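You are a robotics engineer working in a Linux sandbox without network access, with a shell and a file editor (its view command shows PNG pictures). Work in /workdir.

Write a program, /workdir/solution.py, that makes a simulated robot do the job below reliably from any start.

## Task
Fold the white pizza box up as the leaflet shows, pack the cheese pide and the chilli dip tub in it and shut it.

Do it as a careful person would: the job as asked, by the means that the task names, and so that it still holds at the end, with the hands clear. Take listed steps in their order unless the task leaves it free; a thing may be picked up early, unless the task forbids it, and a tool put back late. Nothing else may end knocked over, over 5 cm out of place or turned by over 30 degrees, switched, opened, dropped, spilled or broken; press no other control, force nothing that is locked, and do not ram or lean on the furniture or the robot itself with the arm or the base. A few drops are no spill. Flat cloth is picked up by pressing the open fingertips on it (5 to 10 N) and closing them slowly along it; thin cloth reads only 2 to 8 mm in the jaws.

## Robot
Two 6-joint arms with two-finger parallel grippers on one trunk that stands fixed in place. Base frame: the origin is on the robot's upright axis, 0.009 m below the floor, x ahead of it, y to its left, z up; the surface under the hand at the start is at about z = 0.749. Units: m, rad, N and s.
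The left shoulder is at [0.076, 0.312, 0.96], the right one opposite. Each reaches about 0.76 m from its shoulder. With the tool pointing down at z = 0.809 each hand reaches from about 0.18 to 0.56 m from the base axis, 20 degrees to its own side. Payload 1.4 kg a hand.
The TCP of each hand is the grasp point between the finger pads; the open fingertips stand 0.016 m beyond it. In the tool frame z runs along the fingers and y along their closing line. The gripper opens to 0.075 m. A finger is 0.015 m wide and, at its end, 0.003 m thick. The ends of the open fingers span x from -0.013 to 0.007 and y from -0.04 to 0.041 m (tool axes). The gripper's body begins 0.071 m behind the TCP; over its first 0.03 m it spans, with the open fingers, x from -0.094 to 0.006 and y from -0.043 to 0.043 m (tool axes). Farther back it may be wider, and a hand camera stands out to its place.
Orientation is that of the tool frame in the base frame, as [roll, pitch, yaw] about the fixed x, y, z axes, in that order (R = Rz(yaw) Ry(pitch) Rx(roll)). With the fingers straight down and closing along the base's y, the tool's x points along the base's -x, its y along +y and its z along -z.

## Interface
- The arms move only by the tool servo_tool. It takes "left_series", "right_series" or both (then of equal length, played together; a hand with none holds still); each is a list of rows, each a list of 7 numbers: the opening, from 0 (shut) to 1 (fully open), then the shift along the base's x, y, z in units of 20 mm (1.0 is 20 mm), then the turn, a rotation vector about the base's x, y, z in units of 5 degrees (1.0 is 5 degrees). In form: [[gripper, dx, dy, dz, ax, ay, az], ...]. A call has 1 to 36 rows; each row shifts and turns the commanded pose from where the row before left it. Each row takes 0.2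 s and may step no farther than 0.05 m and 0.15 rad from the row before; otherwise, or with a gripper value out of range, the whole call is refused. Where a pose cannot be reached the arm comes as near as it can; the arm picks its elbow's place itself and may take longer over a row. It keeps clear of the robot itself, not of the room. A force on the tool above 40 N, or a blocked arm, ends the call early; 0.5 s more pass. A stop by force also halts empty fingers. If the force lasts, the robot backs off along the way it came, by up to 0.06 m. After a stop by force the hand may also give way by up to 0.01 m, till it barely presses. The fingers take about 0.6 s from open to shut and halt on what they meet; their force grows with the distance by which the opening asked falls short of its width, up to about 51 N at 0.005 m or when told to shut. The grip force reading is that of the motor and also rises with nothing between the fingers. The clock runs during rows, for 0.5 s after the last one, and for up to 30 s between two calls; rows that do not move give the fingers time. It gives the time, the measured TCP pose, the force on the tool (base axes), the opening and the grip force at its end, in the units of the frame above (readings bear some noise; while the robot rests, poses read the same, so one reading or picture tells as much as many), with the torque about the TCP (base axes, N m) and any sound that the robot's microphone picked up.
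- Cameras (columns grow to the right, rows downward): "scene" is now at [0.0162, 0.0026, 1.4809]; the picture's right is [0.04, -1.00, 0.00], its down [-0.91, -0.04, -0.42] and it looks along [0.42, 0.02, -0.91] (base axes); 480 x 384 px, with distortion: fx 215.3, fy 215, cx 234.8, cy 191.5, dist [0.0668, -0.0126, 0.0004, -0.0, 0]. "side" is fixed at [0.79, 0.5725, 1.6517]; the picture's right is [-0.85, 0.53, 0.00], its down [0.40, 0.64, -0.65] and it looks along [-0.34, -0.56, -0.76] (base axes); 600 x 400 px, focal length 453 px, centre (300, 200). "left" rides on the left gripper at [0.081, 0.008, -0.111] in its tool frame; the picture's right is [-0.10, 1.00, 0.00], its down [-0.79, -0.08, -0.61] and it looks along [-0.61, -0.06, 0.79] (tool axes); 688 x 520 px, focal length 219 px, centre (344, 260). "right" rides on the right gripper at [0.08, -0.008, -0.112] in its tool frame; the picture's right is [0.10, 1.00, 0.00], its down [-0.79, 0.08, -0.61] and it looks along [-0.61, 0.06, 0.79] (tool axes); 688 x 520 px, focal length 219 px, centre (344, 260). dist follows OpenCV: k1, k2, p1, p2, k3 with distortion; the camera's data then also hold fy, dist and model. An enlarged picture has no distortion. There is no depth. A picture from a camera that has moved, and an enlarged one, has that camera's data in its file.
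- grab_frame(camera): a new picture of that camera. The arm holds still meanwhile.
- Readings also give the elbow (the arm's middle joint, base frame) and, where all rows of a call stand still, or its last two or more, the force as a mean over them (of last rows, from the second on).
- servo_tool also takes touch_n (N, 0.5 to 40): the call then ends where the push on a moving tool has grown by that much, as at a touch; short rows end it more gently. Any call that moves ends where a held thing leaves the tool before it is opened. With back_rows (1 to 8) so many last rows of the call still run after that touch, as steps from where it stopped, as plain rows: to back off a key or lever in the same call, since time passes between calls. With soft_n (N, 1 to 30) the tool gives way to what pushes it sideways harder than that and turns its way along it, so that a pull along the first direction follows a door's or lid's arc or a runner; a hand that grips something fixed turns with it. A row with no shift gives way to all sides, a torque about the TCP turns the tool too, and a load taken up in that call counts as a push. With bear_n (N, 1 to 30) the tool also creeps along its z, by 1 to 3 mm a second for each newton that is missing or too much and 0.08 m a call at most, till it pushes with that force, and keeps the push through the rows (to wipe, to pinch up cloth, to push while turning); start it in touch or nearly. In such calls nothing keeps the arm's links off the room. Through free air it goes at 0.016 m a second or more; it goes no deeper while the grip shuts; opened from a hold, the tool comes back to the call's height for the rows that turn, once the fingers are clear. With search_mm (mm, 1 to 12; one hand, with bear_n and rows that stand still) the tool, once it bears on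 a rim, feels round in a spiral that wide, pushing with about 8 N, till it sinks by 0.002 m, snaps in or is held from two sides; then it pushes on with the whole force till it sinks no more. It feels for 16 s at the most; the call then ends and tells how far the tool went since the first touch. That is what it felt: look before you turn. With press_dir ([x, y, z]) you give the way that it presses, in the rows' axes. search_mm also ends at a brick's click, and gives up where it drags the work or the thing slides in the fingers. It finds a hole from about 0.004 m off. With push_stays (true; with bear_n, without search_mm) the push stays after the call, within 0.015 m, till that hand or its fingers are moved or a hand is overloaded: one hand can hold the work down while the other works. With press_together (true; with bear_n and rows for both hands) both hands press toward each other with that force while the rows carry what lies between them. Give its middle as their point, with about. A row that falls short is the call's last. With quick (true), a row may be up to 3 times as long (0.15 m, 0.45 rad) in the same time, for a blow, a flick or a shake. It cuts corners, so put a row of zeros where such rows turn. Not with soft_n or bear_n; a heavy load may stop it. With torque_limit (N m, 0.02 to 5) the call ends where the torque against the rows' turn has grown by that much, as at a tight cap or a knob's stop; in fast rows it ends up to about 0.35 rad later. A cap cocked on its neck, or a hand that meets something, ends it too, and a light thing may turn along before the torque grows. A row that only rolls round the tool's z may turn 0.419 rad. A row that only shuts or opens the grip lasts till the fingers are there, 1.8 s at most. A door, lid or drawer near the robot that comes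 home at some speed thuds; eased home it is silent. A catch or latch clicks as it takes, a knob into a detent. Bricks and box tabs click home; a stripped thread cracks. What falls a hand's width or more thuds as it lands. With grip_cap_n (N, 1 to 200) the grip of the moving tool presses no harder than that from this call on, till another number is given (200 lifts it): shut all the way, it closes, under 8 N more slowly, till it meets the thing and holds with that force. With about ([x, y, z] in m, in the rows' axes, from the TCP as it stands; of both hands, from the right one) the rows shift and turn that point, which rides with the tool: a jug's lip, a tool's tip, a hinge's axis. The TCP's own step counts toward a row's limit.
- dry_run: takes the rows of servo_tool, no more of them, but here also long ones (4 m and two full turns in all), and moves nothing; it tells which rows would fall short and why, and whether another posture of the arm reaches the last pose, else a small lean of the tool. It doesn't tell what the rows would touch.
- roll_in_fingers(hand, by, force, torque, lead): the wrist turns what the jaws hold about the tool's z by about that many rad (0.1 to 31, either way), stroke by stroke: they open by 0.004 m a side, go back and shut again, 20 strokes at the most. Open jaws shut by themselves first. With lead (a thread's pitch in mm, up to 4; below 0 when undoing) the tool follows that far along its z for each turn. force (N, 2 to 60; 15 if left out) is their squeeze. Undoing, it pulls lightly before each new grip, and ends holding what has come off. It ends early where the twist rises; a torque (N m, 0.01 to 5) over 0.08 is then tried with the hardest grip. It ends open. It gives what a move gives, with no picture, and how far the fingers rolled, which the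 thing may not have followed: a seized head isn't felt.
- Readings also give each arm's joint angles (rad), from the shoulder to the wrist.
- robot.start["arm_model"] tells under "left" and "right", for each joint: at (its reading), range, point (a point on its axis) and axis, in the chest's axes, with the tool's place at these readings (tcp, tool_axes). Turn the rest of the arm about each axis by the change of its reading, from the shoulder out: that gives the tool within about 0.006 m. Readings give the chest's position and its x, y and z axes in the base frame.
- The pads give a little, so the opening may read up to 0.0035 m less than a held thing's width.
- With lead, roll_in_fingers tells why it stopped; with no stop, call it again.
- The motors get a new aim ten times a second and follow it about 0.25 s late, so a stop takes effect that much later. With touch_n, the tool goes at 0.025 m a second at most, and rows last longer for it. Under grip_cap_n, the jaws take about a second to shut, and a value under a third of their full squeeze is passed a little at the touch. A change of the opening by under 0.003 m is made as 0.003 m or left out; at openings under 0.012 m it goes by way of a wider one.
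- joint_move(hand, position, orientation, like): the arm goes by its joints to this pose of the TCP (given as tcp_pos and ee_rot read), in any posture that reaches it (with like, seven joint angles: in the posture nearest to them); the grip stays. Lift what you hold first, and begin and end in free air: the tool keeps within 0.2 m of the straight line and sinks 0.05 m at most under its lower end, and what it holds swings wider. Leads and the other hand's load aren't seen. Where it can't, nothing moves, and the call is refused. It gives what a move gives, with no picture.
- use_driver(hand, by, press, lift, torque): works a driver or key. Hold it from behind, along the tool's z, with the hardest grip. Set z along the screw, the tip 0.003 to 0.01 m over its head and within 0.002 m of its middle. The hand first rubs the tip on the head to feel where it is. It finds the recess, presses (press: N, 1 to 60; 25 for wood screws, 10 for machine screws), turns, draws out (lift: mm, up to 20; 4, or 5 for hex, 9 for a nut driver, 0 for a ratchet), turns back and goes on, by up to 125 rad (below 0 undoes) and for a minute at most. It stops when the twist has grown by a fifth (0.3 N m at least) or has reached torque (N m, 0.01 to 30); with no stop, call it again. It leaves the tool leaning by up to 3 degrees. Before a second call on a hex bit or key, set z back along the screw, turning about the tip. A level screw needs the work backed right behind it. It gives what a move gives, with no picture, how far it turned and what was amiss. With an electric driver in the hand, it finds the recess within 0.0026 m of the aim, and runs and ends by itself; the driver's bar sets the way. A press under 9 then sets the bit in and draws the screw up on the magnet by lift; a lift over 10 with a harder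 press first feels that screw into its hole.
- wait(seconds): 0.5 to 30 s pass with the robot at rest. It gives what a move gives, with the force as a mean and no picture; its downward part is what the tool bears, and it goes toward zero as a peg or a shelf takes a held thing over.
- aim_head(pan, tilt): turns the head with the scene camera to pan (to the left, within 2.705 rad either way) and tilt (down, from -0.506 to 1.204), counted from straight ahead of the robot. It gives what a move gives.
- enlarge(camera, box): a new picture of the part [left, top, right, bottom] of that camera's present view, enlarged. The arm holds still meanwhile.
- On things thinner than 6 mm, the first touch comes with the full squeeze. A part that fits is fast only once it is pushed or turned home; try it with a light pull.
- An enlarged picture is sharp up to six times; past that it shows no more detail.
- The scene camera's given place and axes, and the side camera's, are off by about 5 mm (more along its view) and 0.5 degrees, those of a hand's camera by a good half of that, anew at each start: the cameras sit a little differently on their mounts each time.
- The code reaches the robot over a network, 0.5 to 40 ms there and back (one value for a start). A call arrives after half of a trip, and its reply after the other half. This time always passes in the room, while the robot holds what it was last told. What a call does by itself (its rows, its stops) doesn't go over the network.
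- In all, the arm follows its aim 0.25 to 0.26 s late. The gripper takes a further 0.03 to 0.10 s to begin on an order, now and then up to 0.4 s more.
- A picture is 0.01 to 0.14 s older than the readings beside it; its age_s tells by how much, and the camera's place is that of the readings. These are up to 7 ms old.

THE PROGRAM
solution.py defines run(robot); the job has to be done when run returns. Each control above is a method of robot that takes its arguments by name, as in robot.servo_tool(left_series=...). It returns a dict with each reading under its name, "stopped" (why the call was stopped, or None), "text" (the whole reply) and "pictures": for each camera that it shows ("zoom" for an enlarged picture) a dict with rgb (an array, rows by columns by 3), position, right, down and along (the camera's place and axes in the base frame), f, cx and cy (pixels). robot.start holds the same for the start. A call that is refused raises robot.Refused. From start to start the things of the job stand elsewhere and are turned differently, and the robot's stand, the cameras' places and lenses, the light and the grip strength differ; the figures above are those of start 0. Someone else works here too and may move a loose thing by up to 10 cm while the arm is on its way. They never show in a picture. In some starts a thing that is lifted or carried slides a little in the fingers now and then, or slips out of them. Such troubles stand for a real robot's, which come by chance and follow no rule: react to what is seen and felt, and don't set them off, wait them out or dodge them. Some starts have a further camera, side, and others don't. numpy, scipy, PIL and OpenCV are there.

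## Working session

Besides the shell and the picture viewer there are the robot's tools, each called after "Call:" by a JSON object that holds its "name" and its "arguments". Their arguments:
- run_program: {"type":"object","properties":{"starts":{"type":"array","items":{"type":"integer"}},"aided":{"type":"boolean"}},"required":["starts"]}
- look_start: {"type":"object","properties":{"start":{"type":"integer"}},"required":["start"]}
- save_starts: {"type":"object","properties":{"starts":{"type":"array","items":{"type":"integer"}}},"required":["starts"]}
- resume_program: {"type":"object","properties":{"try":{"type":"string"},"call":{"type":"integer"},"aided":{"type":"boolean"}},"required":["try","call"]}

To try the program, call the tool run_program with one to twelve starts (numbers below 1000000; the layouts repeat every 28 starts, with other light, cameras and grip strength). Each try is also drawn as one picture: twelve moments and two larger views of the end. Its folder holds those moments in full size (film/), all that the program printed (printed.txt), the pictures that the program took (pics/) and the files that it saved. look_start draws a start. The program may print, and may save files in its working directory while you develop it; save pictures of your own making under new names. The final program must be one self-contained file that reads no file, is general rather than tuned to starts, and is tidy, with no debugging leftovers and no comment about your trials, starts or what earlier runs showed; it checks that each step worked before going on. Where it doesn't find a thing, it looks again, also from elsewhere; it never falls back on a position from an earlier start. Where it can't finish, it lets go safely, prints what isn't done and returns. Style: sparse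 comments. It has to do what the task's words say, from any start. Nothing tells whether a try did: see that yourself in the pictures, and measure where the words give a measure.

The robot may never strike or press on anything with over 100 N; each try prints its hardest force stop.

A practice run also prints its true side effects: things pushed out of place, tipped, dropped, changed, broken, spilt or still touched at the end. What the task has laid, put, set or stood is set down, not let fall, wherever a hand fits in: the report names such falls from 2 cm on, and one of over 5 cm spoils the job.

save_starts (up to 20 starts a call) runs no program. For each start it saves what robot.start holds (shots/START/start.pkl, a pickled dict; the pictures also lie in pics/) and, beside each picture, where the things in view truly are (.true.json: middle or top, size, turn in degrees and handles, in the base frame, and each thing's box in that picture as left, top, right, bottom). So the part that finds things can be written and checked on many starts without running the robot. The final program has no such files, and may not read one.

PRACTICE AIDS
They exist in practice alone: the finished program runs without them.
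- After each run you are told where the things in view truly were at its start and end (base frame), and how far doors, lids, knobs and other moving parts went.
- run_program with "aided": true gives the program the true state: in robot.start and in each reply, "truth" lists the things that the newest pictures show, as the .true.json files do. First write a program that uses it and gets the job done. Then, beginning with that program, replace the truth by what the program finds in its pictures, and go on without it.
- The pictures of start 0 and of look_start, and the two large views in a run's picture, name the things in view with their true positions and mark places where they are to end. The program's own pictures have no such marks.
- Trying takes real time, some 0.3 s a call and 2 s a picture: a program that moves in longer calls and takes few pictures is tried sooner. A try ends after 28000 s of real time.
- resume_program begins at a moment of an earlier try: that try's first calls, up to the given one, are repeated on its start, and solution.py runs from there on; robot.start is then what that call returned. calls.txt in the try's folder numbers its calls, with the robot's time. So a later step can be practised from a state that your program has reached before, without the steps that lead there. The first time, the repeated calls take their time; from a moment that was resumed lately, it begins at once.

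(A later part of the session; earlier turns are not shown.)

```bash
cd /workdir && wc -l src/* dev/* && cat src/10_math.py src/20_arm.py src/30_box.py
```

```text
   83 src/10_math.py
  125 src/20_arm.py
  150 src/30_box.py
  229 src/40_vision.py
  258 src/50_motion.py
  164 src/60_bench.py
  599 src/70_job.py
   89 src/80_run.py
   87 dev/dev.py
 1784 total
import re
from collections import namedtuple
from contextlib import suppress
from itertools import product

import cv2
import numpy as np
from scipy.optimize import least_squares
from scipy.spatial import cKDTree
from scipy.spatial.transform import Rotation

MM = 0.001
EX, EY, EZ = np.eye(3)
rad, deg, norm = np.radians, np.degrees, np.linalg.norm


class Failed(Exception):
    pass


def mm(*values):
    return MM * np.array(values, float)


def turn(vector):
    return Rotation.from_rotvec(vector).as_matrix()


def rotvec(matrix):
    return Rotation.from_matrix(matrix).as_rotvec()


def unit(v):
    return v / np.maximum(norm(v, axis=-1, keepdims=True), 1e-12)


def dot(a, b):
    return (a * b).sum(-1)


def wrap(angle):
    return (angle + np.pi) % (2 * np.pi) - np.pi


def heading(angle):
    return np.stack([np.cos(angle), np.sin(angle), 0 * angle], -1)


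def bearing(v):
    return np.arctan2(v[..., 1], v[..., 0])


def frame(rotation, position):
    T = np.zeros(np.broadcast_shapes(np.shape(rotation)[:-2], np.shape(position)[:-1]) + (4, 4))
    T[..., :3, :3], T[..., :3, 3], T[..., 3, 3] = rotation, position, 1
    return T


def level(position, yaw):
    return frame(turn(np.multiply.outer(yaw, EZ)), position)


def inverse(T):
    return np.linalg.inv(T)


def apply(T, points):
    return np.einsum("...ij,...j->...i", T[..., :3, :3], points) + T[..., :3, 3]


def twist(x):
    return frame(turn(x[3:]), x[:3])


def difference(A, B):
    spin = rotvec(A[..., :3, :3] @ np.swapaxes(B[..., :3, :3], -1, -2))
    return np.concatenate([A[..., :3, 3] - B[..., :3, 3], spin], -1)


def nudged(T, x):
    return frame(turn(x[..., 3:6]) @ T[..., :3, :3], T[..., :3, 3] + x[..., :3])


class Arm:
    """Kinematics and shape of one arm, as its motors read it and as it truly stands."""

    OFFSET, UPPER, FORE, CRANK, LINK = 0.02, 0.264, 0.2522, 0.2401, 0.074
    KNUCKLE = mm(-44, 0, -166.3)
    # Errors: joint zeros, joint sag per N m, shoulder mount, camera mount.
    USUAL = np.r_[[0] * 6, 0.001, 0.0015, 0.008, 0.013, [0] * 12]
    SPREAD = np.r_[[0.05] * 6, 0.002, 0.003, 0.006, 0.006, [0.008] * 3, [0.015] * 3, [0.003] * 3, [0.006] * 3]

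    def __init__(self, start, name):
        model = start["arm_model"][name]
        self.name = name
        self.side = 1 if name == "right" else -1
        self.shoulder = np.r_[model["point"][0][:2], start["chest position"][2]]
        self.limits = np.delete(model["range"], 2, axis=0)
        self.errors = self.USUAL.copy()
        self.sightings = []

    def chain(self, q):
        """The tool's pose, and a point and the direction of each joint's axis."""
        q1, q2, q3, q4, q5, q6 = np.moveaxis(np.asarray(q)[..., None], -2, 0)
        out = heading(-q1[..., 0])
        across = np.cross(EZ, out)

        def link(angle):
            return out * np.sin(angle) + EZ * np.cos(angle)

        pitch = q2 + q3 + q4
        root = self.shoulder + self.OFFSET * out
        elbow = root + self.UPPER * link(q2)
        wrist = elbow + self.FORE * link(q2 + q3 - self.CRANK)
        knuckle = wrist + self.LINK * link(pitch)
        swing = link(pitch - np.pi / 2)
        z = link(pitch) * np.sin(q5) - across * np.cos(q5)
        x = np.cross(z, swing) * np.sin(q6) - swing * np.cos(q6)
        R = np.stack([x, np.cross(z, x), z], -1)
        points = np.stack([self.shoulder + 0 * out, root, elbow, wrist, knuckle, knuckle], -2)
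        axes = np.stack([0 * out - EZ, across, across, across, swing, -z], -2)
        return frame(R, knuckle - R @ self.KNUCKLE), points, axes

    def solve(self, T):
        """Joint angles for a pose as read, and their margin (negative out of reach)."""
        x, z = T[..., :3, 0], T[..., :3, 2]
        knuckle = apply(T, self.KNUCKLE) - self.shoulder
        out = heading(bearing(knuckle))
        q5 = np.arccos(np.clip(dot(z, np.cross(out, EZ)), -1, 1))
        pitch = np.arctan2(dot(z, out), z[..., 2]) % (2 * np.pi)
        reach = dot(knuckle, out) - self.OFFSET - self.LINK * np.sin(pitch)
        height = knuckle[..., 2] - self.LINK * np.cos(pitch)
        stretch = (reach ** 2 + height ** 2 - self.UPPER ** 2 - self.FORE ** 2) / (2 * self.UPPER * self.FORE)
        bend = np.arccos(np.clip(stretch, -1, 1))
        q2 = np.arctan2(reach, height) - np.arctan2(self.FORE * np.sin(bend), self.UPPER + self.FORE * np.cos(bend))
        q3 = bend + self.CRANK
        swing = EZ * np.sin(pitch)[..., None] - out * np.cos(pitch)[..., None]
        q6 = np.arctan2(dot(x, np.cross(z, swing)), -dot(x, swing))
        q = np.stack([-bearing(knuckle), q2, q3, pitch - q2 - q3, q5, q6], -1)
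        margin = np.minimum(q - self.limits[:, 0], self.limits[:, 1] - q).min(-1)
        return q, np.minimum(margin, 2 * (0.95 - stretch))

    def load(self, q):
        T, p, axes = self.chain(q)
        p = np.moveaxis(p, -2, 0)
        centres = [(p[1] + p[2]) / 2, (p[2] + p[3]) / 2, p[4] + 0.04 * axes[..., 4, :],
                   p[4] + 0.035 * T[..., :3, 2], p[4] + 0.075 * T[..., :3, 2]]
        parts = list(zip([12.7, 9.8, 4.4, 3.9, 6.9], centres))
        levers = np.stack([sum(w * (c - p[j]) for w, c in parts[j - 1:]) for j in range(1, 5)], -2)
        return np.cross(levers, axes[..., 1:5, :])[..., 2]

    def true_pose(self, q, errors=None):
        e = self.errors if errors is None else errors
        bent = q + e[:6]
        bent[..., 1:5] += e[6:10] * self.load(q)
        mount = frame(np.eye(3), self.shoulder)
        return mount @ twist(e[10:16]) @ inverse(mount) @ self.chain(bent)[0]

    def joints_for(self, goal):
        """Joint readings at which the tool truly has this pose, and their margin."""
        asked = goal
        for _ in range(4):
            q = self.solve(asked)[0]
            asked = goal @ inverse(self.true_pose(q)) @ self.chain(q)[0]
        return self.solve(asked)

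    def calibrate(self):
        """Fit the errors to the sightings: (joints, camera on tool, box in camera, true box, weights)."""
        q, mounts, seen, true, weights = map(np.array, zip(*self.sightings))

        def residuals(x):
            e = self.USUAL + x * self.SPREAD
            misses = difference(self.true_pose(q, e) @ mounts @ twist(e[16:]) @ seen, true)
            return np.r_[(np.einsum("nij,nj->ni", weights, misses) * trust[:, None]).ravel(), x]

        trust = np.ones(len(q))
        x = (self.errors - self.USUAL) / self.SPREAD
        for _ in range(4):
            fit = least_squares(residuals, x, max_nfev=4)
            x = fit.x
            misses = norm(fit.fun[:-len(x)].reshape(-1, 6), axis=1) / trust
            trust = 1 / np.hypot(1, misses / max(3, np.median(misses)))
        self.errors = self.USUAL + x * self.SPREAD
        return misses

    def balls(self, q, gaps):
        """Balls that fill the arm at each posture: centres, radii, and height above the fingertips."""
        rows = []
        for finger in (1, -1):
            for z, back, r in ((14, -8, 2), (7, -11, 3), (0, -14, 4), (-8, -18, 5), (-17, -23, 6), (-30, -32, 8),
                               (-45, -48, 11), (-60, -92, 12)):
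                rows += [(x, finger * r, z, r, finger) for x in np.linspace(6 - r, back + r, 3 if z > -50 else 5)]
        rows += [(x, y, -83, 12, 0) for x in np.linspace(-6, -82, 4) for y in (-31, 0, 31)]
        rows += [(-44, 0, z, 30, 0) for z in np.linspace(-110, -175, 4)]
        rows += [(x, -self.side * x / 10, -125, 7, 0) for x in range(0, 71, 14)] + [(90, -9 * self.side, -123, 18, 0)]
        rows = np.array(rows, float)
        T, p, axes = self.chain(q)
        true = self.true_pose(q)
        hand = apply(true[:, None], MM * rows[:, :3] + np.multiply.outer(np.outer(gaps, rows[:, 4]) / 2, EY))
        hump = p[:, 2] + 0.05 * np.cross(unit(p[:, 3] - p[:, 2]), axes[:, 2])
        links = [p[:, 4] + s * axes[:, 4] for s in (0.04, 0.06)] + [p[:, 3] + s * axes[:, 3] for s in (-0.015, 0.015)]
        links += list(np.linspace(p[:, 3], hump, 8)) + list(np.linspace(p[:, 2], p[:, 1], 7)[:4])
        links = apply((true @ inverse(T))[:, None], np.stack(links, 1))
        count = links.shape[1]
        return (np.concatenate([hand, links], 1), MM * np.r_[rows[:, 3], [30] * count],
                MM * np.r_[16 - rows[:, 2], [250] * count])


CARD, CREASE = 0.003, 0.005
Panel = namedtuple("Panel", "parent corners pivot out axis")


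def sided(side, name):
    return ("right " if side > 0 else "left ") + name


def lay_out():
    """The blank's panels, lying flat: x to the right, y toward the lid. A panel's first edge is its crease."""
    def across(near, far):
        return [(-near[0], near[1]), near, far, (-far[0], far[1])]

    shapes = {"base": (None, across((121.5, -71.5), (121.5, 71.5))),
              "front": ("base", across((123, -71.5), (123, -116.5))),
              "rim": ("front", across((118.5, -116.5), (118.5, -123.4))),
              "inner": ("rim", across((118.5, -123.4), (115.8, -165.1))),
              "back": ("base", across((121.2, 71.5), (121.2, 116.5))),
              "lid": ("back", across((117.5, 116.5), (117.5, 249.5))),
              "flap": ("lid", across((111.6, 249.5), (100.2, 285.4)))}
    for s in (1, -1):
        for name, parent, corners in (
                ("side", "base", [(121.5, -68.2), (121.5, 68.2), (166.5, 68.2), (166.5, -68.2)]),
                ("front ear", sided(s, "side"),
                 [(125.3, -68.2), (164.4, -68.2), (164.4, -105.7), (154.7, -125.6), (125.3, -125.6)]),
                ("back ear", sided(s, "side"),
                 [(125.3, 68.2), (164.4, 68.2), (164.4, 101.1), (154.1, 120.8), (125.3, 120.8)]),
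                ("wing", "lid", [(117.5, 123.5), (117.5, 242.3), (153.7, 227.9), (153.7, 163.7), (146, 148.6),
                                 (139, 137.9), (130, 128.7), (124.5, 125)])):
            shapes[sided(s, name)] = (parent, [(s * x, y) for x, y in corners])
    panels = {}
    for name, (parent, corners) in shapes.items():
        corners = np.c_[MM * np.array(corners), np.full(len(corners), CARD / 2)]
        out = np.cross(unit(corners[1] - corners[0]), EZ)
        pivot = corners[:2].mean(0)
        if out @ (corners[2] - pivot) > 0:
            corners = corners[::-1]
        else:
            out = -out
        panels[name] = Panel(parent, corners, pivot, out, np.cross(out, EZ))
    return panels


PANELS = lay_out()
NAMES = list(PANELS)


def within(corners, points, grow=0.0):
    outward = unit(np.cross(np.roll(corners, -1, 0) - corners, EZ))
    return (points @ outward.T - dot(corners, outward) < grow).all(-1)


def carries(name, other):
    return other is not None and (other == name or carries(name, PANELS[other].parent))


def sample_edges(step=0.004):
    """Points along the panels' edges: owner, place, outward direction, and whether the card is cut there."""
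    found = []
    slots = [np.c_[mm((x, -66.8), (x, -61.6), (x + 36.8, -61.6), (x + 36.8, -66.8)), [CARD / 2] * 4]
             for x in (-85.8, 49)]
    for owner, corners, hole in [(i, p.corners, False) for i, p in enumerate(PANELS.values())] + [
            (0, slot, True) for slot in slots]:
        for a, b in zip(corners, np.roll(corners, -1, 0)):
            out, count = unit(np.cross(b - a, EZ)), int(norm(b - a) / step)
            for point in a + np.outer((np.arange(count) + 0.5) / count, b - a):
                if NAMES[owner] == "inner" and out[1] < -0.9 and 0.05 < abs(point[0]) < 0.085:
                    point = point + 0.0031 * out
                joined = any(within(p.corners, point + 0.0005 * out) for p in PANELS.values())
                found.append((owner, point, out, hole or not joined))
    return map(np.array, zip(*found))


EDGE_OWNER, EDGE_POINT, EDGE_OUT, EDGE_CUT = sample_edges()
CARRIED = np.array([[carries(a, b) for b in NAMES] for a in NAMES])
GRID = np.array(list(product(np.arange(-0.164, 0.17, 0.008), np.arange(-0.16, 0.29, 0.008), [CARD / 2])))
FACE_POINTS = [np.r_[GRID[within(p.corners, GRID)], EDGE_POINT[EDGE_OWNER == i]] for i, p in enumerate(PANELS.values())]


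class Box:
    """Where the box lies, and how far each panel is folded (degrees)."""

    def __init__(self, pose, angles=None):
        self.pose = pose
        self.angles = {**dict.fromkeys(NAMES, 0.0), **(angles or {})}
        frames = {None: pose}
        for name, p in PANELS.items():
            R = turn(p.axis * rad(self.angles[name]))
            frames[name] = frames[p.parent] @ frame(R, p.pivot - R @ p.pivot)
        self.frames = np.array([frames[name] for name in NAMES])
        self.centre, self.yaw = pose[:3, 3], bearing(pose[:3, 0])

    def __getitem__(self, name):
        return self.angles[name]

    def folded(self, angles):
        return Box(self.pose, {**self.angles, **angles})

    def seen_from(self, side):
        """The box in its own frame, mirrored so that this side is the right one."""
        swap = {"left": sided(-side, ""), "right": sided(side, "")}
        names = (name.partition(" ") for name in NAMES)
        return Box(np.eye(4), {swap.get(a, a) + c: self[a + b + c] for a, b, c in names})

    def frame_of(self, name):
        return self.frames[NAMES.index(name)]

    def face(self, name):
        return apply(self.frame_of(name), FACE_POINTS[NAMES.index(name)])

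    def cloud(self, without=()):
        return np.vstack([self.face(name) for name in NAMES if not any(carries(other, name) for other in without)])

    def depths(self, eye, points):
        """Where the line of sight through each point meets each panel: 1 at the point, inf if it misses."""
        found = []
        for T, panel in zip(inverse(self.frames), PANELS.values()):
            origin = apply(T, eye)
            rays = apply(T, points) - origin
            depth = (CARD * (origin[2] > 0) - origin[2]) / (rays[:, 2] + 1e-12)
            hit = (depth > 0) & within(panel.corners, origin + rays * depth[:, None], 0.0003)
            found.append(np.where(hit, depth, np.inf))
        return np.array(found)

    def cuts(self, eye):
        """The cut edges that show their brown core: index and place."""
        T = self.frames[EDGE_OWNER]
        points, out = apply(T, EDGE_POINT), np.einsum("nij,nj->ni", T[:, :3, :3], EDGE_OUT)
        depths = np.where(np.arange(len(NAMES))[:, None] == EDGE_OWNER, np.inf, self.depths(eye, points))
        keep = np.flatnonzero(EDGE_CUT & (dot(out, unit(eye - points)) > 0.45) & (depths.min(0) > 0.999))
        return keep, points[keep]

    def outline(self, eye, skip=()):
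        """The edges at which white card is seen to end: index, place and outward direction."""
        T = self.frames[EDGE_OWNER]
        normal, out = T[:, :3, 2], np.einsum("nij,nj->ni", T[:, :3, :3], EDGE_OUT)
        points = apply(T, EDGE_POINT)
        sight = unit(eye - points)
        facing = dot(normal, sight)
        points = points + normal * np.sign(facing)[:, None] * CARD / 2
        seen = (self.depths(eye, points - 0.001 * out).min(0) > 0.999) & (abs(facing) > 0.08)
        seen &= normal[:, 2] * np.sign(facing) > -0.1
        seen &= ~CARRIED[[NAMES.index(name) for name in skip]].any(0)[EDGE_OWNER]
        band = dot(out, sight) > 0.25
        against_table = np.isinf(self.depths(eye, points + 0.003 * out).min(0))
        slot = (EDGE_OWNER == 0) & EDGE_CUT
        keep = np.flatnonzero(seen & ((EDGE_CUT & band) | (against_table & ~band) | slot))
        return keep, (points - CREASE * out * ~EDGE_CUT[:, None])[keep], out[keep]
```

```bash
cd /workdir && cat src/40_vision.py
```

```text
class View:
    """A picture and the camera that took it."""

    def __init__(self, picture, correction=np.eye(4), gains=(1, 1, 1)):
        axes = turn(rotvec(np.array([picture["right"], picture["down"], picture["along"]]).T))
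        self.given = frame(axes, picture["position"])
        self.pose = correction @ self.given
        self.focal = np.array([picture["f"], picture.get("fy", picture["f"])])
        self.middle = np.array([picture["cx"], picture["cy"]])
        self.distortion = picture.get("dist", [0] * 5)
        self.rgb = cv2.GaussianBlur(np.asarray(picture["rgb"], np.float32), (0, 0), 0.7) * np.float32(gains) + 8
        r, g, b = self.rgb.transpose(2, 0, 1)
        self.greenness = np.clip(1 - np.maximum(r, b) / g, 0, 0.25)
        greenish = (self.greenness > 0.06) & (g > 1.15 * b) & (g > 30)
        usual = np.median(np.r_[self.greenness[greenish], 0.12])
        self.green = (greenish & (self.greenness > 0.45 * usual)).astype(np.float32)
        self.card = ((self.rgb.min(2) > 0.68 * self.rgb.max(2)) & (b > 40)) * (1 - self.green)
        self.white = self.card * (b > 85)
        self.paleness = np.log(b) - 2 * self.greenness
        brown = cv2.morphologyEx(cv2.GaussianBlur(np.log(r / b), (0, 0), 0.8), cv2.MORPH_TOPHAT, np.ones((7, 7)))
        self.cuts = cv2.dilate(np.clip(brown / 0.06 - 0.5, 0, 1), np.ones((2, 2)))

    @property
    def eye(self):
        return self.pose[:3, 3]

    def project(self, points):
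        p = (points - self.eye) @ self.pose[:3, :3]
        xy = np.clip(p[..., :2] / np.maximum(p[..., 2:], 1e-3), -1.7, 1.7)
        r2 = dot(xy, xy)[..., None]
        k1, k2, _, _, k3 = self.distortion
        return self.middle + self.focal * xy * (1 + k1 * r2 + k2 * r2 ** 2 + k3 * r2 ** 3)

    def at(self, image, points):
        return sample(image, self.project(points))


def sample(image, pixels):
    if not pixels.size:
        return np.zeros(pixels.shape[:-1] + image.shape[2:])
    grid = (pixels - 0.5).astype(np.float32).reshape(-1, pixels.shape[-2], 2)
    return cv2.remap(image, grid, None, cv2.INTER_LINEAR).reshape(pixels.shape[:-1] + image.shape[2:])


def edge_pixels(view, box, skip=()):
    """The box's outline in a view: index, place, pixel, and outward direction in the picture."""
    index, points, out = box.outline(view.eye, skip)
    pixels = view.project(points)
    along = view.project(points + 0.001 * np.cross(out, box.frames[EDGE_OWNER[index], :3, 2])) - pixels
    normal = unit(along[:, ::-1] * [-1, 1])
    return index, points, pixels, normal * np.sign(dot(normal, view.project(points + 0.001 * out) - pixels))[:, None]


def edge_profiles(view, pixels, normal, offsets):
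    """How sharply card ends at these offsets from each pixel."""
    n = normal[:, None]
    line = pixels[:, None] + n * offsets[:, None]
    inside = ((line > 5) & (line < np.array(view.white.shape[::-1]) - 5)).all(-1)
    step = sample(view.paleness, line - n) - sample(view.paleness, line + n)
    step *= sample(view.rgb[..., 2].copy(), line) / (sample(view.rgb[..., 2].copy(), line - 2.5 * n) + 1)
    step = np.maximum(step, 2 * (sample(view.greenness, line + n) - sample(view.greenness, line - n)))
    return step * inside * (sample(view.card, line - 2.5 * n) > 0.5)


Fit = namedtuple("Fit", "box information share count")


def fit_box(views, box, spread, free=(), reaches=(8, 5, 3, 2, 2), skip=()):
    """Lay the box's outline on the edges in the views. Spread: how far its pose may be off; free: panels to turn."""
    spreads = np.r_[spread, [rad(10) * (name in free) for name in NAMES]]
    x, first = np.zeros(len(spreads)), box
    for reach in reaches:
        slopes, misses, owners, expected = [], [], [], []
        pivots = apply(box.frames, np.array([p.pivot for p in PANELS.values()]))
        axes = np.einsum("nij,nj->ni", box.frames[:, :3, :3], [p.axis for p in PANELS.values()])
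        offsets = np.arange(-reach, reach + 0.01, 0.25)
        for view in views:
            index, points, pixels, normal = edge_pixels(view, box, skip)
            step = edge_profiles(view, pixels, normal, offsets)
            best = (step * (1 - 0.3 * (offsets / reach) ** 2)).argmax(1)
            good = (step.max(1) > 0.08) & (abs(offsets[best]) < reach)
            pull = np.stack([dot(view.project(points + 1e-4 * e) - pixels, normal) for e in np.eye(3)], 1) / 1e-4
            swing = dot(np.cross(axes, points[:, None] - pivots), pull[:, None]) * CARRIED.T[EDGE_OWNER[index]]
            slopes.append(np.c_[pull, np.cross(points - box.centre, pull), swing][good])
            misses.append(offsets[best][good])
            owners.append(EDGE_OWNER[index][good])
            expected.append(EDGE_OWNER[index])
        slopes, misses, owners, expected = map(np.concatenate, (slopes, misses, owners, expected))
        J, change = slopes * spreads, np.zeros(len(x))
        for scale in np.geomspace(reach, reach / 5, 5):
            trust = 1 / (1 + ((misses - J @ change) / scale) ** 2) / max(1, reach / 3) ** 2
            change = np.linalg.solve(J.T * trust @ J + np.eye(len(x)), J.T * trust @ misses - x)
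        x += change
        moved = x * spreads
        box = Box(nudged(first.pose, moved), {name: first[name] + a for name, a in zip(NAMES, deg(moved[6:]))})
    count = np.bincount(owners[abs(misses - J @ change) < 1], minlength=len(NAMES))
    share = count / np.maximum(np.bincount(expected, minlength=len(NAMES)), 1)
    return Fit(box, slopes.T * trust @ slopes, dict(zip(NAMES, share)), count.sum())


class Plan:
    """A level square about a centre, as seen from above."""

    def __init__(self, view, centre, half, cell):
        self.centre, self.cell, self.count = np.array(centre), cell, int(half / cell)
        self.points = self.centre + self.patch(half)
        self.rgb, self.green, self.white = (view.at(image, self.points) for image in (view.rgb, view.green, view.white))

    def patch(self, half):
        n = int(half / self.cell)
        return self.cell * np.moveaxis(np.mgrid[-n:n + 1, -n:n + 1, :1], 0, -1)[:, :, 0]

    def at(self, image, points):
        cells = np.clip(np.round((points - self.centre) / self.cell).astype(int) + self.count, 0, 2 * self.count)
        return image[cells[..., 0], cells[..., 1]]

    def distance_to(self, mask):
        outside, inside = (cv2.distanceTransform(m.astype(np.uint8), cv2.DIST_L2, 5) for m in (~mask, mask))
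        return self.cell * (np.minimum(outside, 1e3) - np.minimum(inside, 1e3))

    def match(self, layers, yaws=(0,)):
        """The best sum of (image, template) pairs over all places and yaws: score and pose."""
        best = (-np.inf,)
        for yaw in yaws:
            score = 0
            for image, template in layers:
                spin = cv2.getRotationMatrix2D((len(template) // 2,) * 2, float(yaw), 1)
                template = cv2.warpAffine(np.float32(template), spin, template.shape)
                score += cv2.filter2D(np.float32(image), -1, template, borderType=cv2.BORDER_CONSTANT)
            best = max(best, (score.max(), np.unravel_index(score.argmax(), score.shape), yaw))
        return best[0], level(self.points[best[1]], rad(best[2]))


def mean_over(mask):
    return mask / mask.sum()


def covers(points, grow=0.0):
    return np.any([within(p.corners, points, grow) for p in PANELS.values()], axis=0)


def whole_table(view, height):
    return Plan(view, (0.4, 0, height), 0.72, 0.004)


def find_blank(view, height):
    plan = whole_table(view, height)
    patch = plan.patch(0.33)
    card = covers(patch, 0.001)
    shape = np.where(plan.distance_to(card) < -0.025, 0.3, 2.0 * card - covers(patch, 0.025))
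    return Box(plan.match([(plan.white - plan.green, shape)], range(0, 360, 4))[1])


def find_tub(plan):
    """The pose of the tub, a red label in a white ring, if the plan shows it."""
    r, g, b = plan.rgb.transpose(2, 0, 1) + 1
    red = np.clip(4 * (r - g) / r - 0.6, 0, 1) * (g - b < 0.2 * r) * (r > 60)
    radius = norm(plan.patch(0.036), axis=-1)
    label, ring, around = (mean_over((radius >= a) & (radius < b)) for a, b in mm((0, 16), (17, 24), (25, 35)))
    score, pose = plan.match([(red, label - ring), (plan.white, ring - label - 0.2 * around), (plan.green, -label - ring)])
    return pose if score > 0.6 else None


def find_pide(plan):
    """The pose of the pide, a boat of yellow cheese in a darker crust, if the plan shows it."""
    r, g, b = plan.rgb.transpose(2, 0, 1) + 1
    warm = (b < 0.8 * r) & (g < 1.05 * r) & (g > 1.15 * b) & (r > 50)
    x, y, _ = np.moveaxis(plan.patch(0.1), -1, 0) / MM
    cheese, inner, outer = (abs(y) / width + (x / length) ** 2 < 1 for length, width in ((70, 15), (76, 18), (95, 27)))
    cheese, crust = mean_over(cheese), mean_over(outer & ~inner)
    score, pose = plan.match([(np.where(warm, g / r, 0.4), cheese), (np.where(warm, g / r, 1.1), -crust)], np.arange(0, 180, 1.25 * plan.cell / MM))
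    return pose if score > (0.08 if plan.cell < 0.002 else 0.025) else None


def white_balance(view, box):
    colours = view.at(view.rgb, box.cloud())[view.at(view.white, box.cloud()) > 0.9] - 8
    colour = np.median(colours, 0) if len(colours) > 50 else np.ones(3)
    return colour.mean() / colour


def best_move(view, box, moves, blur, skip=()):
    """The one of these moves after which the box's outline has card inside it and table outside it."""
    _, points, _, normal = (column[::3] for column in edge_pixels(view, box, skip))
    pixels = view.project(apply(moves[:, None], points))
    inner, outer = (pixels + s * normal * view.focal / norm(points - view.eye, axis=1)[:, None] for s in (-blur, blur))
    score = dot(sample(view.card, inner), sample(view.green, outer)) - sample(view.green, inner).sum(-1)
    return Box(moves[score.argmax()] @ box.pose, box.angles)


def camera_turns(view, span):
    turns = turn(rad(list(product(np.linspace(-span, span, 7), repeat=3))))
    return frame(turns, view.eye - turns @ view.eye)


def slides(box, span, count):
    steps = np.linspace(-span, span, count)
    x, y, yaw = np.array(list(product(steps, steps, 5 * steps))).T
    return box.pose @ level(np.c_[x, y, 0 * x], yaw) @ inverse(box.pose)


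def support(view, box, name):
    """How well the view bears out this panel and those that hang on it."""
    carried = CARRIED[NAMES.index(name)]
    faces = np.vstack([apply(T, points) for T, points, moves in zip(box.frames, FACE_POINTS, carried) if moves])
    index, _, pixels, normal = edge_pixels(view, box)
    step = edge_profiles(view, pixels, normal, np.arange(-1.5, 1.6, 0.75))
    cuts, points = box.cuts(view.eye)
    edges = (np.clip(step.max(1) / 0.2, 0, 1) - 0.35)[carried[EDGE_OWNER[index]] & ~np.isin(index, cuts)]
    cores = (view.at(view.cuts, points) - 0.35)[carried[EDGE_OWNER[cuts]]]
    return edges.sum() + 2 * cores.sum() - 0.5 * view.at(view.green, faces).sum()


def find_angle(view, box, name, low, high):
    for step in (4.0, 1.5):
        box = max((box.folded({name: angle}) for angle in np.arange(low, high + 0.1, step)), key=lambda b: support(view, b, name))
        low, high = box[name] - 3, box[name] + 3
    return box


def find_box(view, box, ranges):
    """The box near where it was, and the angles of the panels for which ranges are given."""
    spread = [0.01, 0.01, 0, 0, 0, 0.05]
    box = best_move(view, box, slides(box, 0.028, 15), 0.004, ranges)
    box = fit_box([view], box, spread, reaches=(5, 3, 2), skip=ranges).box
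    for name, span in ranges.items():
        box = find_angle(view, box, name, *span)
    return fit_box([view], box, spread, ranges, (3, 2, 2))
```

```bash
cd /workdir && cat src/50_motion.py
```

```text
OPEN = 75
FINGERTIP = 0.016
STIFFNESS = np.array([80, 80, 80, 10, 10, 10.0])
FLEX = 0.001 * np.array([1, 1, 1.5, 9, 13, 13])
Row = namedtuple("Row", "part point rotation gap force edge")


def attitude(spin=0, out=0, back=0, yaw=0):
    """The right hand's rotation: fingers down, camera to the front; spun, leant to the front and outward, yawed."""
    down = np.array([[0, -1, 0], [-1, 0, 0], [0, 0, -1.0]])
    return turn(EZ * rad(yaw)) @ turn(EY * rad(out)) @ turn(EX * rad(back)) @ turn(EZ * rad(spin)) @ down


class Path:
    """The way of a fingertip (finger 1 or -1) or of the middle between both (0), in mm from an origin.

    It is written for the box's right side and mirrored for its left."""

    def __init__(self, hand, origin, finger=0, side=None, rows=()):
        self.hand, self.origin, self.finger, self.side = hand, origin, finger, side or hand.side
        self.rows, self.axes = list(rows), origin[:3, :3] * [self.side, 1, 1]

    def to(self, point=None, rotation=None, gap=None, force=None, edge=None, part=None, speed=80):
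        goal = Row(part, point, rotation, gap, force, edge)
        last = self.rows[-1] if self.rows else Row("start", point, rotation, gap, (0, 0, 0), edge or 0)
        goal = Row(*(a if b is None else b for a, b in zip(last, goal)))
        spin = rotvec(goal.rotation @ last.rotation.T)
        way = max(norm(np.subtract(goal.point, last.point)), 100 * norm(spin), abs(goal.gap - last.gap) / 2)
        count = int(np.ceil(max(way / (0.2 * speed), norm(np.subtract(goal.force, last.force)) / 5, 1)))
        for t in np.arange(1, count + 1) / count:
            point, gap, force, edge = (np.multiply(last[i], 1 - t) + np.multiply(goal[i], t) for i in (1, 3, 4, 5))
            self.rows.append(Row(goal.part, point, turn(t * spin) @ last.rotation, gap, force, edge))
        return self

    def pick(self, rows):
        return Path(self.hand, self.origin, self.finger, self.side, rows)

    def __getitem__(self, part):
        return self.pick([row for row in self.rows if row.part == part])

    def solve(self):
        """For each row: joint angles, their offsets that give the force, the opening, and the margin of reach."""
        _, points, rotations, gaps, forces, edges = map(np.array, zip(*self.rows))
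        points = self.origin[:3, 3] + MM * points @ self.axes.T
        rotations = self.axes @ rotations * [1, self.side, 1]
        tips = np.c_[MM * edges, -self.side * self.finger * MM * gaps / 2, np.full(len(gaps), FINGERTIP)]
        q, margin = self.hand.joints_for(frame(rotations, points) @ frame(np.eye(3), -tips))
        tool, pivots, joint_axes = self.hand.chain(q)
        push = dot(np.cross(joint_axes, apply(tool, tips)[:, None] - pivots), (forces @ self.axes.T)[:, None])
        push *= 1 / STIFFNESS + FLEX
        return q, push, MM * gaps, np.minimum(margin, self.hand.solve(self.hand.chain(q + push)[0])[1])


class Hand(Arm):
    """An arm with its present readings and orders."""

    def __init__(self, start, name):
        super().__init__(start, name)
        self.read(start)
        self.aim, self.opening, self.trim = self.q, self.gap, np.zeros(6)
        self.astray, self.gains = False, (1, 1, 1)
        self.mount = inverse(self.chain(self.q)[0]) @ View(start["pictures"][name]).given
        self.home = self.solve(frame(attitude(-90 - 50 * self.side), self.shoulder + mm(150, -210 * self.side, 20)))[0]

    def read(self, reply):
        rotation = Rotation.from_euler("xyz", reply[self.name + "_ee_rot"]).as_matrix()
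        self.q = self.solve(frame(rotation, reply[self.name + "_tcp_pos"]))[0]
        self.gap = reply[self.name + "_finger_gap"]

    def bent(self):
        return self.q - FLEX * STIFFNESS * (self.aim - self.q)

    def pose(self):
        return self.true_pose(self.bent())

    def tip(self):
        return apply(self.pose(), FINGERTIP * EZ)

    def force(self):
        """The push of the fingertips, from how far each joint trails its aim."""
        tool, pivots, axes = self.chain(self.q)
        friction = np.array([0.7, 1.2, 1.2, 0.12, 0.1, 0.06])
        levers = np.cross(axes, apply(tool, FINGERTIP * EZ) - pivots) / friction[:, None]
        return np.linalg.lstsq(levers, STIFFNESS * (self.aim - self.q) / friction, rcond=None)[0]

    def rows_to(self, aims, gaps):
        poses = self.chain(np.r_[[self.aim], aims])[0]
        steps = difference(poses[1:], poses[:-1]) / np.repeat([0.02, rad(5)], 3)
        return np.c_[np.clip(gaps / (MM * OPEN), 0, 1), steps]


def off_trunk(hand, centres, radii):
    beyond = np.maximum(centres - hand.shoulder - mm(90, 0, -75), 0)
    return np.hypot(beyond[..., 0], beyond[..., 2]) - radii - 0.016


class Room:
    """What the arms have to keep clear of."""

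    def __init__(self, table, points, arms=()):
        self.table, self.tree = table, cKDTree(points)
        self.arms = [(cKDTree(c[:, r == size].reshape(-1, 3)), size) for c, r, _ in arms for size in np.unique(r)]

    def slack(self, hand, q, gaps, touching=0.0):
        """The least room to spare in these postures; so much of the fingers' ends may touch things."""
        centres, radii, heights = hand.balls(q, gaps)
        body = heights > touching
        near = np.minimum(self.tree.query(centres[:, body], distance_upper_bound=0.07)[0], centres[:, body, 2] - self.table)
        slacks = [near - radii[body] - 0.002, off_trunk(hand, centres, radii)]
        slacks += [tree.query(centres, distance_upper_bound=0.1)[0] - radii - size - 0.024 for tree, size in self.arms]
        return min(s.min() for s in slacks)

    def best(self, paths, touching=0.02, enough=0.006, part=None):
        """The first of these paths that leaves enough room (in one part, if named), or else the roomiest."""
        best, most = None, -0.003
        paths = numbered(paths)  #dev
        for path in paths:
            q, push, gaps, margin = path.pick((path[part] if part else path).rows[::-2]).solve()
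            slack = 0.1 * (margin.min() - 0.06)
            if slack > most:
                aimed = off_trunk(path.hand, *path.hand.balls(q + push, gaps)[:2])
                slack = min(slack, aimed.min(), self.slack(path.hand, q, gaps, touching))
            if slack > most:
                best, most = path, slack
            if slack >= enough:
                break
        if best is None:
            why(self, touching)  #dev
            raise Failed("no way for the hand within reach")
        log("    plan", best.hand.name, round(most * 1000), "#%d" % best.number)  #dev
        return best


def sweep(path):
    q, push, gaps, _ = path.pick(path.rows[::-2]).solve()
    return path.hand.balls(np.r_[q, q + push], np.r_[gaps, gaps])


def padded(rows, count):
    return rows[np.minimum(np.arange(count), len(rows) - 1)]


class Rig:
    """Moves both arms."""

    def __init__(self, robot):
        self.robot = robot
        self.left, self.right = self.hands = [Hand(robot.start, name) for name in ("left", "right")]
        self.clicks = 0

    def other(self, hand):
        return self.left if hand is self.right else self.right

    def call(self, tool, **arguments):
        reply = getattr(self.robot, tool)(**arguments)
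        for hand in self.hands:
            hand.read(reply)
        self.clicks += "".join(re.findall(r"heard:.*", reply["text"])).count("click")
        return reply

    def send(self, orders, **options):
        """Play joint aims and openings, given for each hand that moves."""
        count = max(len(aims) for aims, _ in orders.values())
        orders = {hand: np.c_[np.r_[[hand.aim], padded(aims, count)], np.r_[hand.opening, padded(gaps, count)]]
                  for hand, (aims, gaps) in orders.items()}
        rows = np.array([hand.rows_to(o[1:, :6], o[1:, 6]) for hand, o in orders.items()])
        splits = 1 + np.maximum(norm(rows[..., 1:4], axis=-1) / 2.3, norm(rows[..., 4:], axis=-1) / 1.6).max(0) // 1
        times = np.concatenate([i + np.arange(1, n + 1) / n for i, n in enumerate(splits)])
        for chunk in np.array_split(times, -(-len(times) // 36)):
            parts = {hand: np.transpose([np.interp(chunk, range(count + 1), column) for column in o.T])
                     for hand, o in orders.items()}
            series = {hand.name + "_series": hand.rows_to(p[:, :6], p[:, 6]).tolist() for hand, p in parts.items()}
            reply = self.call("servo_tool", **series, **options)
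            for hand, part in parts.items():
                hand.aim, hand.opening = part[-1, :6], part[-1, 6]
            if reply["stopped"] or "out of reach" in reply["text"]:
                rest = {hand: (np.array([hand.aim]), np.array([hand.opening])) for hand in self.hands}
                for hand in self.hands if reply["stopped"] else parts:
                    hand.aim = hand.q
                slip = re.search(r"row (\d+).*held thing left", reply["stopped"] or "")
                if not slip:
                    for hand in parts:
                        hand.trim, hand.astray = np.zeros(6), True
                    raise Failed("the arm stopped short: %s" % (reply["stopped"] or "out of reach"))
                first = int(np.ceil(chunk[min(int(slip[1]), len(chunk)) - 1]))
                return self.send({**rest, **{hand: (o[first:, :6], o[first:, 6]) for hand, o in orders.items()}})

    def play(self, *paths, **options):
        orders = {}
        for path in paths:
            q, push, gaps, _ = path.solve()
            orders[path.hand] = (q + push + np.outer(0.5 ** np.arange(1, len(q) + 1), path.hand.trim), gaps)
            path.hand.trim = np.zeros(6)
        self.send(orders, **options)
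        trace(self, paths)  #dev

    def follow(self, path, most):
        """Play row by row, pushing harder (up to so many newtons) while the hand lags. Tells if it got to the end."""
        hand, (q, push, gaps, _) = path.hand, path.solve()
        i = stalls = extra = 0
        while i < len(q) and stalls < 8:
            force = path.axes @ path.rows[i].force
            extra = np.clip(extra, -norm(force), most - norm(force))
            hand.trim = push[i] * extra / norm(force)
            self.send({hand: (np.clip([q[i] + push[i] + hand.trim], *(hand.limits + [0.02, -0.02]).T), gaps[[i]])})
            trace(self, [path], i)  #dev
            lag = (apply(hand.true_pose(q[i]), FINGERTIP * EZ) - hand.tip()) @ unit(force) / MM
            extra += np.clip((0.35 + 0.15 * stalls) * lag, -3, 3)
            i, stalls = (i + 1, 0) if lag < (1.5 if i < len(q) - 1 else 0.8) else (i, stalls + 1)
        trace(self, [path])  #dev
        return i >= len(q) - 1

    def route(self, hand, goal, gap, room):
        """Joint aims from where the hand is to a posture, over the things in the room."""
        def raised(q, rise, retreat):
            T = hand.chain(q)[0]
            inward = unit((hand.shoulder - T[:3, 3]) * [1, 1, 0])
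            for back in np.arange(retreat, 0.2, 0.02):
                via, margin = hand.solve(nudged(T, np.r_[rise * EZ + back * inward, 0, 0, 0]))
                if rise and margin > 0.04:
                    return via
            return q

        best, most = None, -np.inf
        for rise, retreat in product((0, 0.04, 0.08, 0.13, 0.2), (0, 0.06)):
            ends = [q if norm(q - hand.home) < 0.1 else raised(q, rise, retreat) for q in (hand.aim, goal)]
            corners = [hand.aim, *ends, goal]
            legs = [np.linspace(a, b, 1 + int(np.ceil(abs((b - a) * [12, 12, 12, 9, 9, 7.5]).max())))[1:]
                    for a, b in zip(corners, corners[1:])]
            aims = np.vstack(legs + [goal])
            slack = room.slack(hand, aims, np.full(len(aims), max(gap, hand.opening)))
            if slack > most + 0.002:
                best, most = aims, slack
            if slack > 0.012:
                break
        return best

    def travel(self, room, *paths, **options):
        """Bring each hand to where its path starts."""
        orders = {}
        for path in paths:
            q, _, gaps, _ = path["start"].solve()
            aims = self.route(path.hand, q[0], gaps[0], room)
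            orders[path.hand] = (aims, np.linspace(path.hand.opening, gaps[0], len(aims) + 1)[1:])
        self.send(orders, **options)

    def park(self, room, *hands):
        away = [hand for hand in hands or self.hands if norm(hand.aim - hand.home) > 0.01]
        if away:
            self.send({hand: (self.route(hand, hand.home, 0, room), np.array([hand.opening])) for hand in away})
        for hand in away:
            if hand.astray:
                T = hand.chain(hand.home)[0]
                self.call("joint_move", hand=hand.name, position=T[:3, 3].tolist(),
                          orientation=Rotation.from_matrix(T[:3, :3]).as_euler("xyz").tolist())
                hand.astray = False
```

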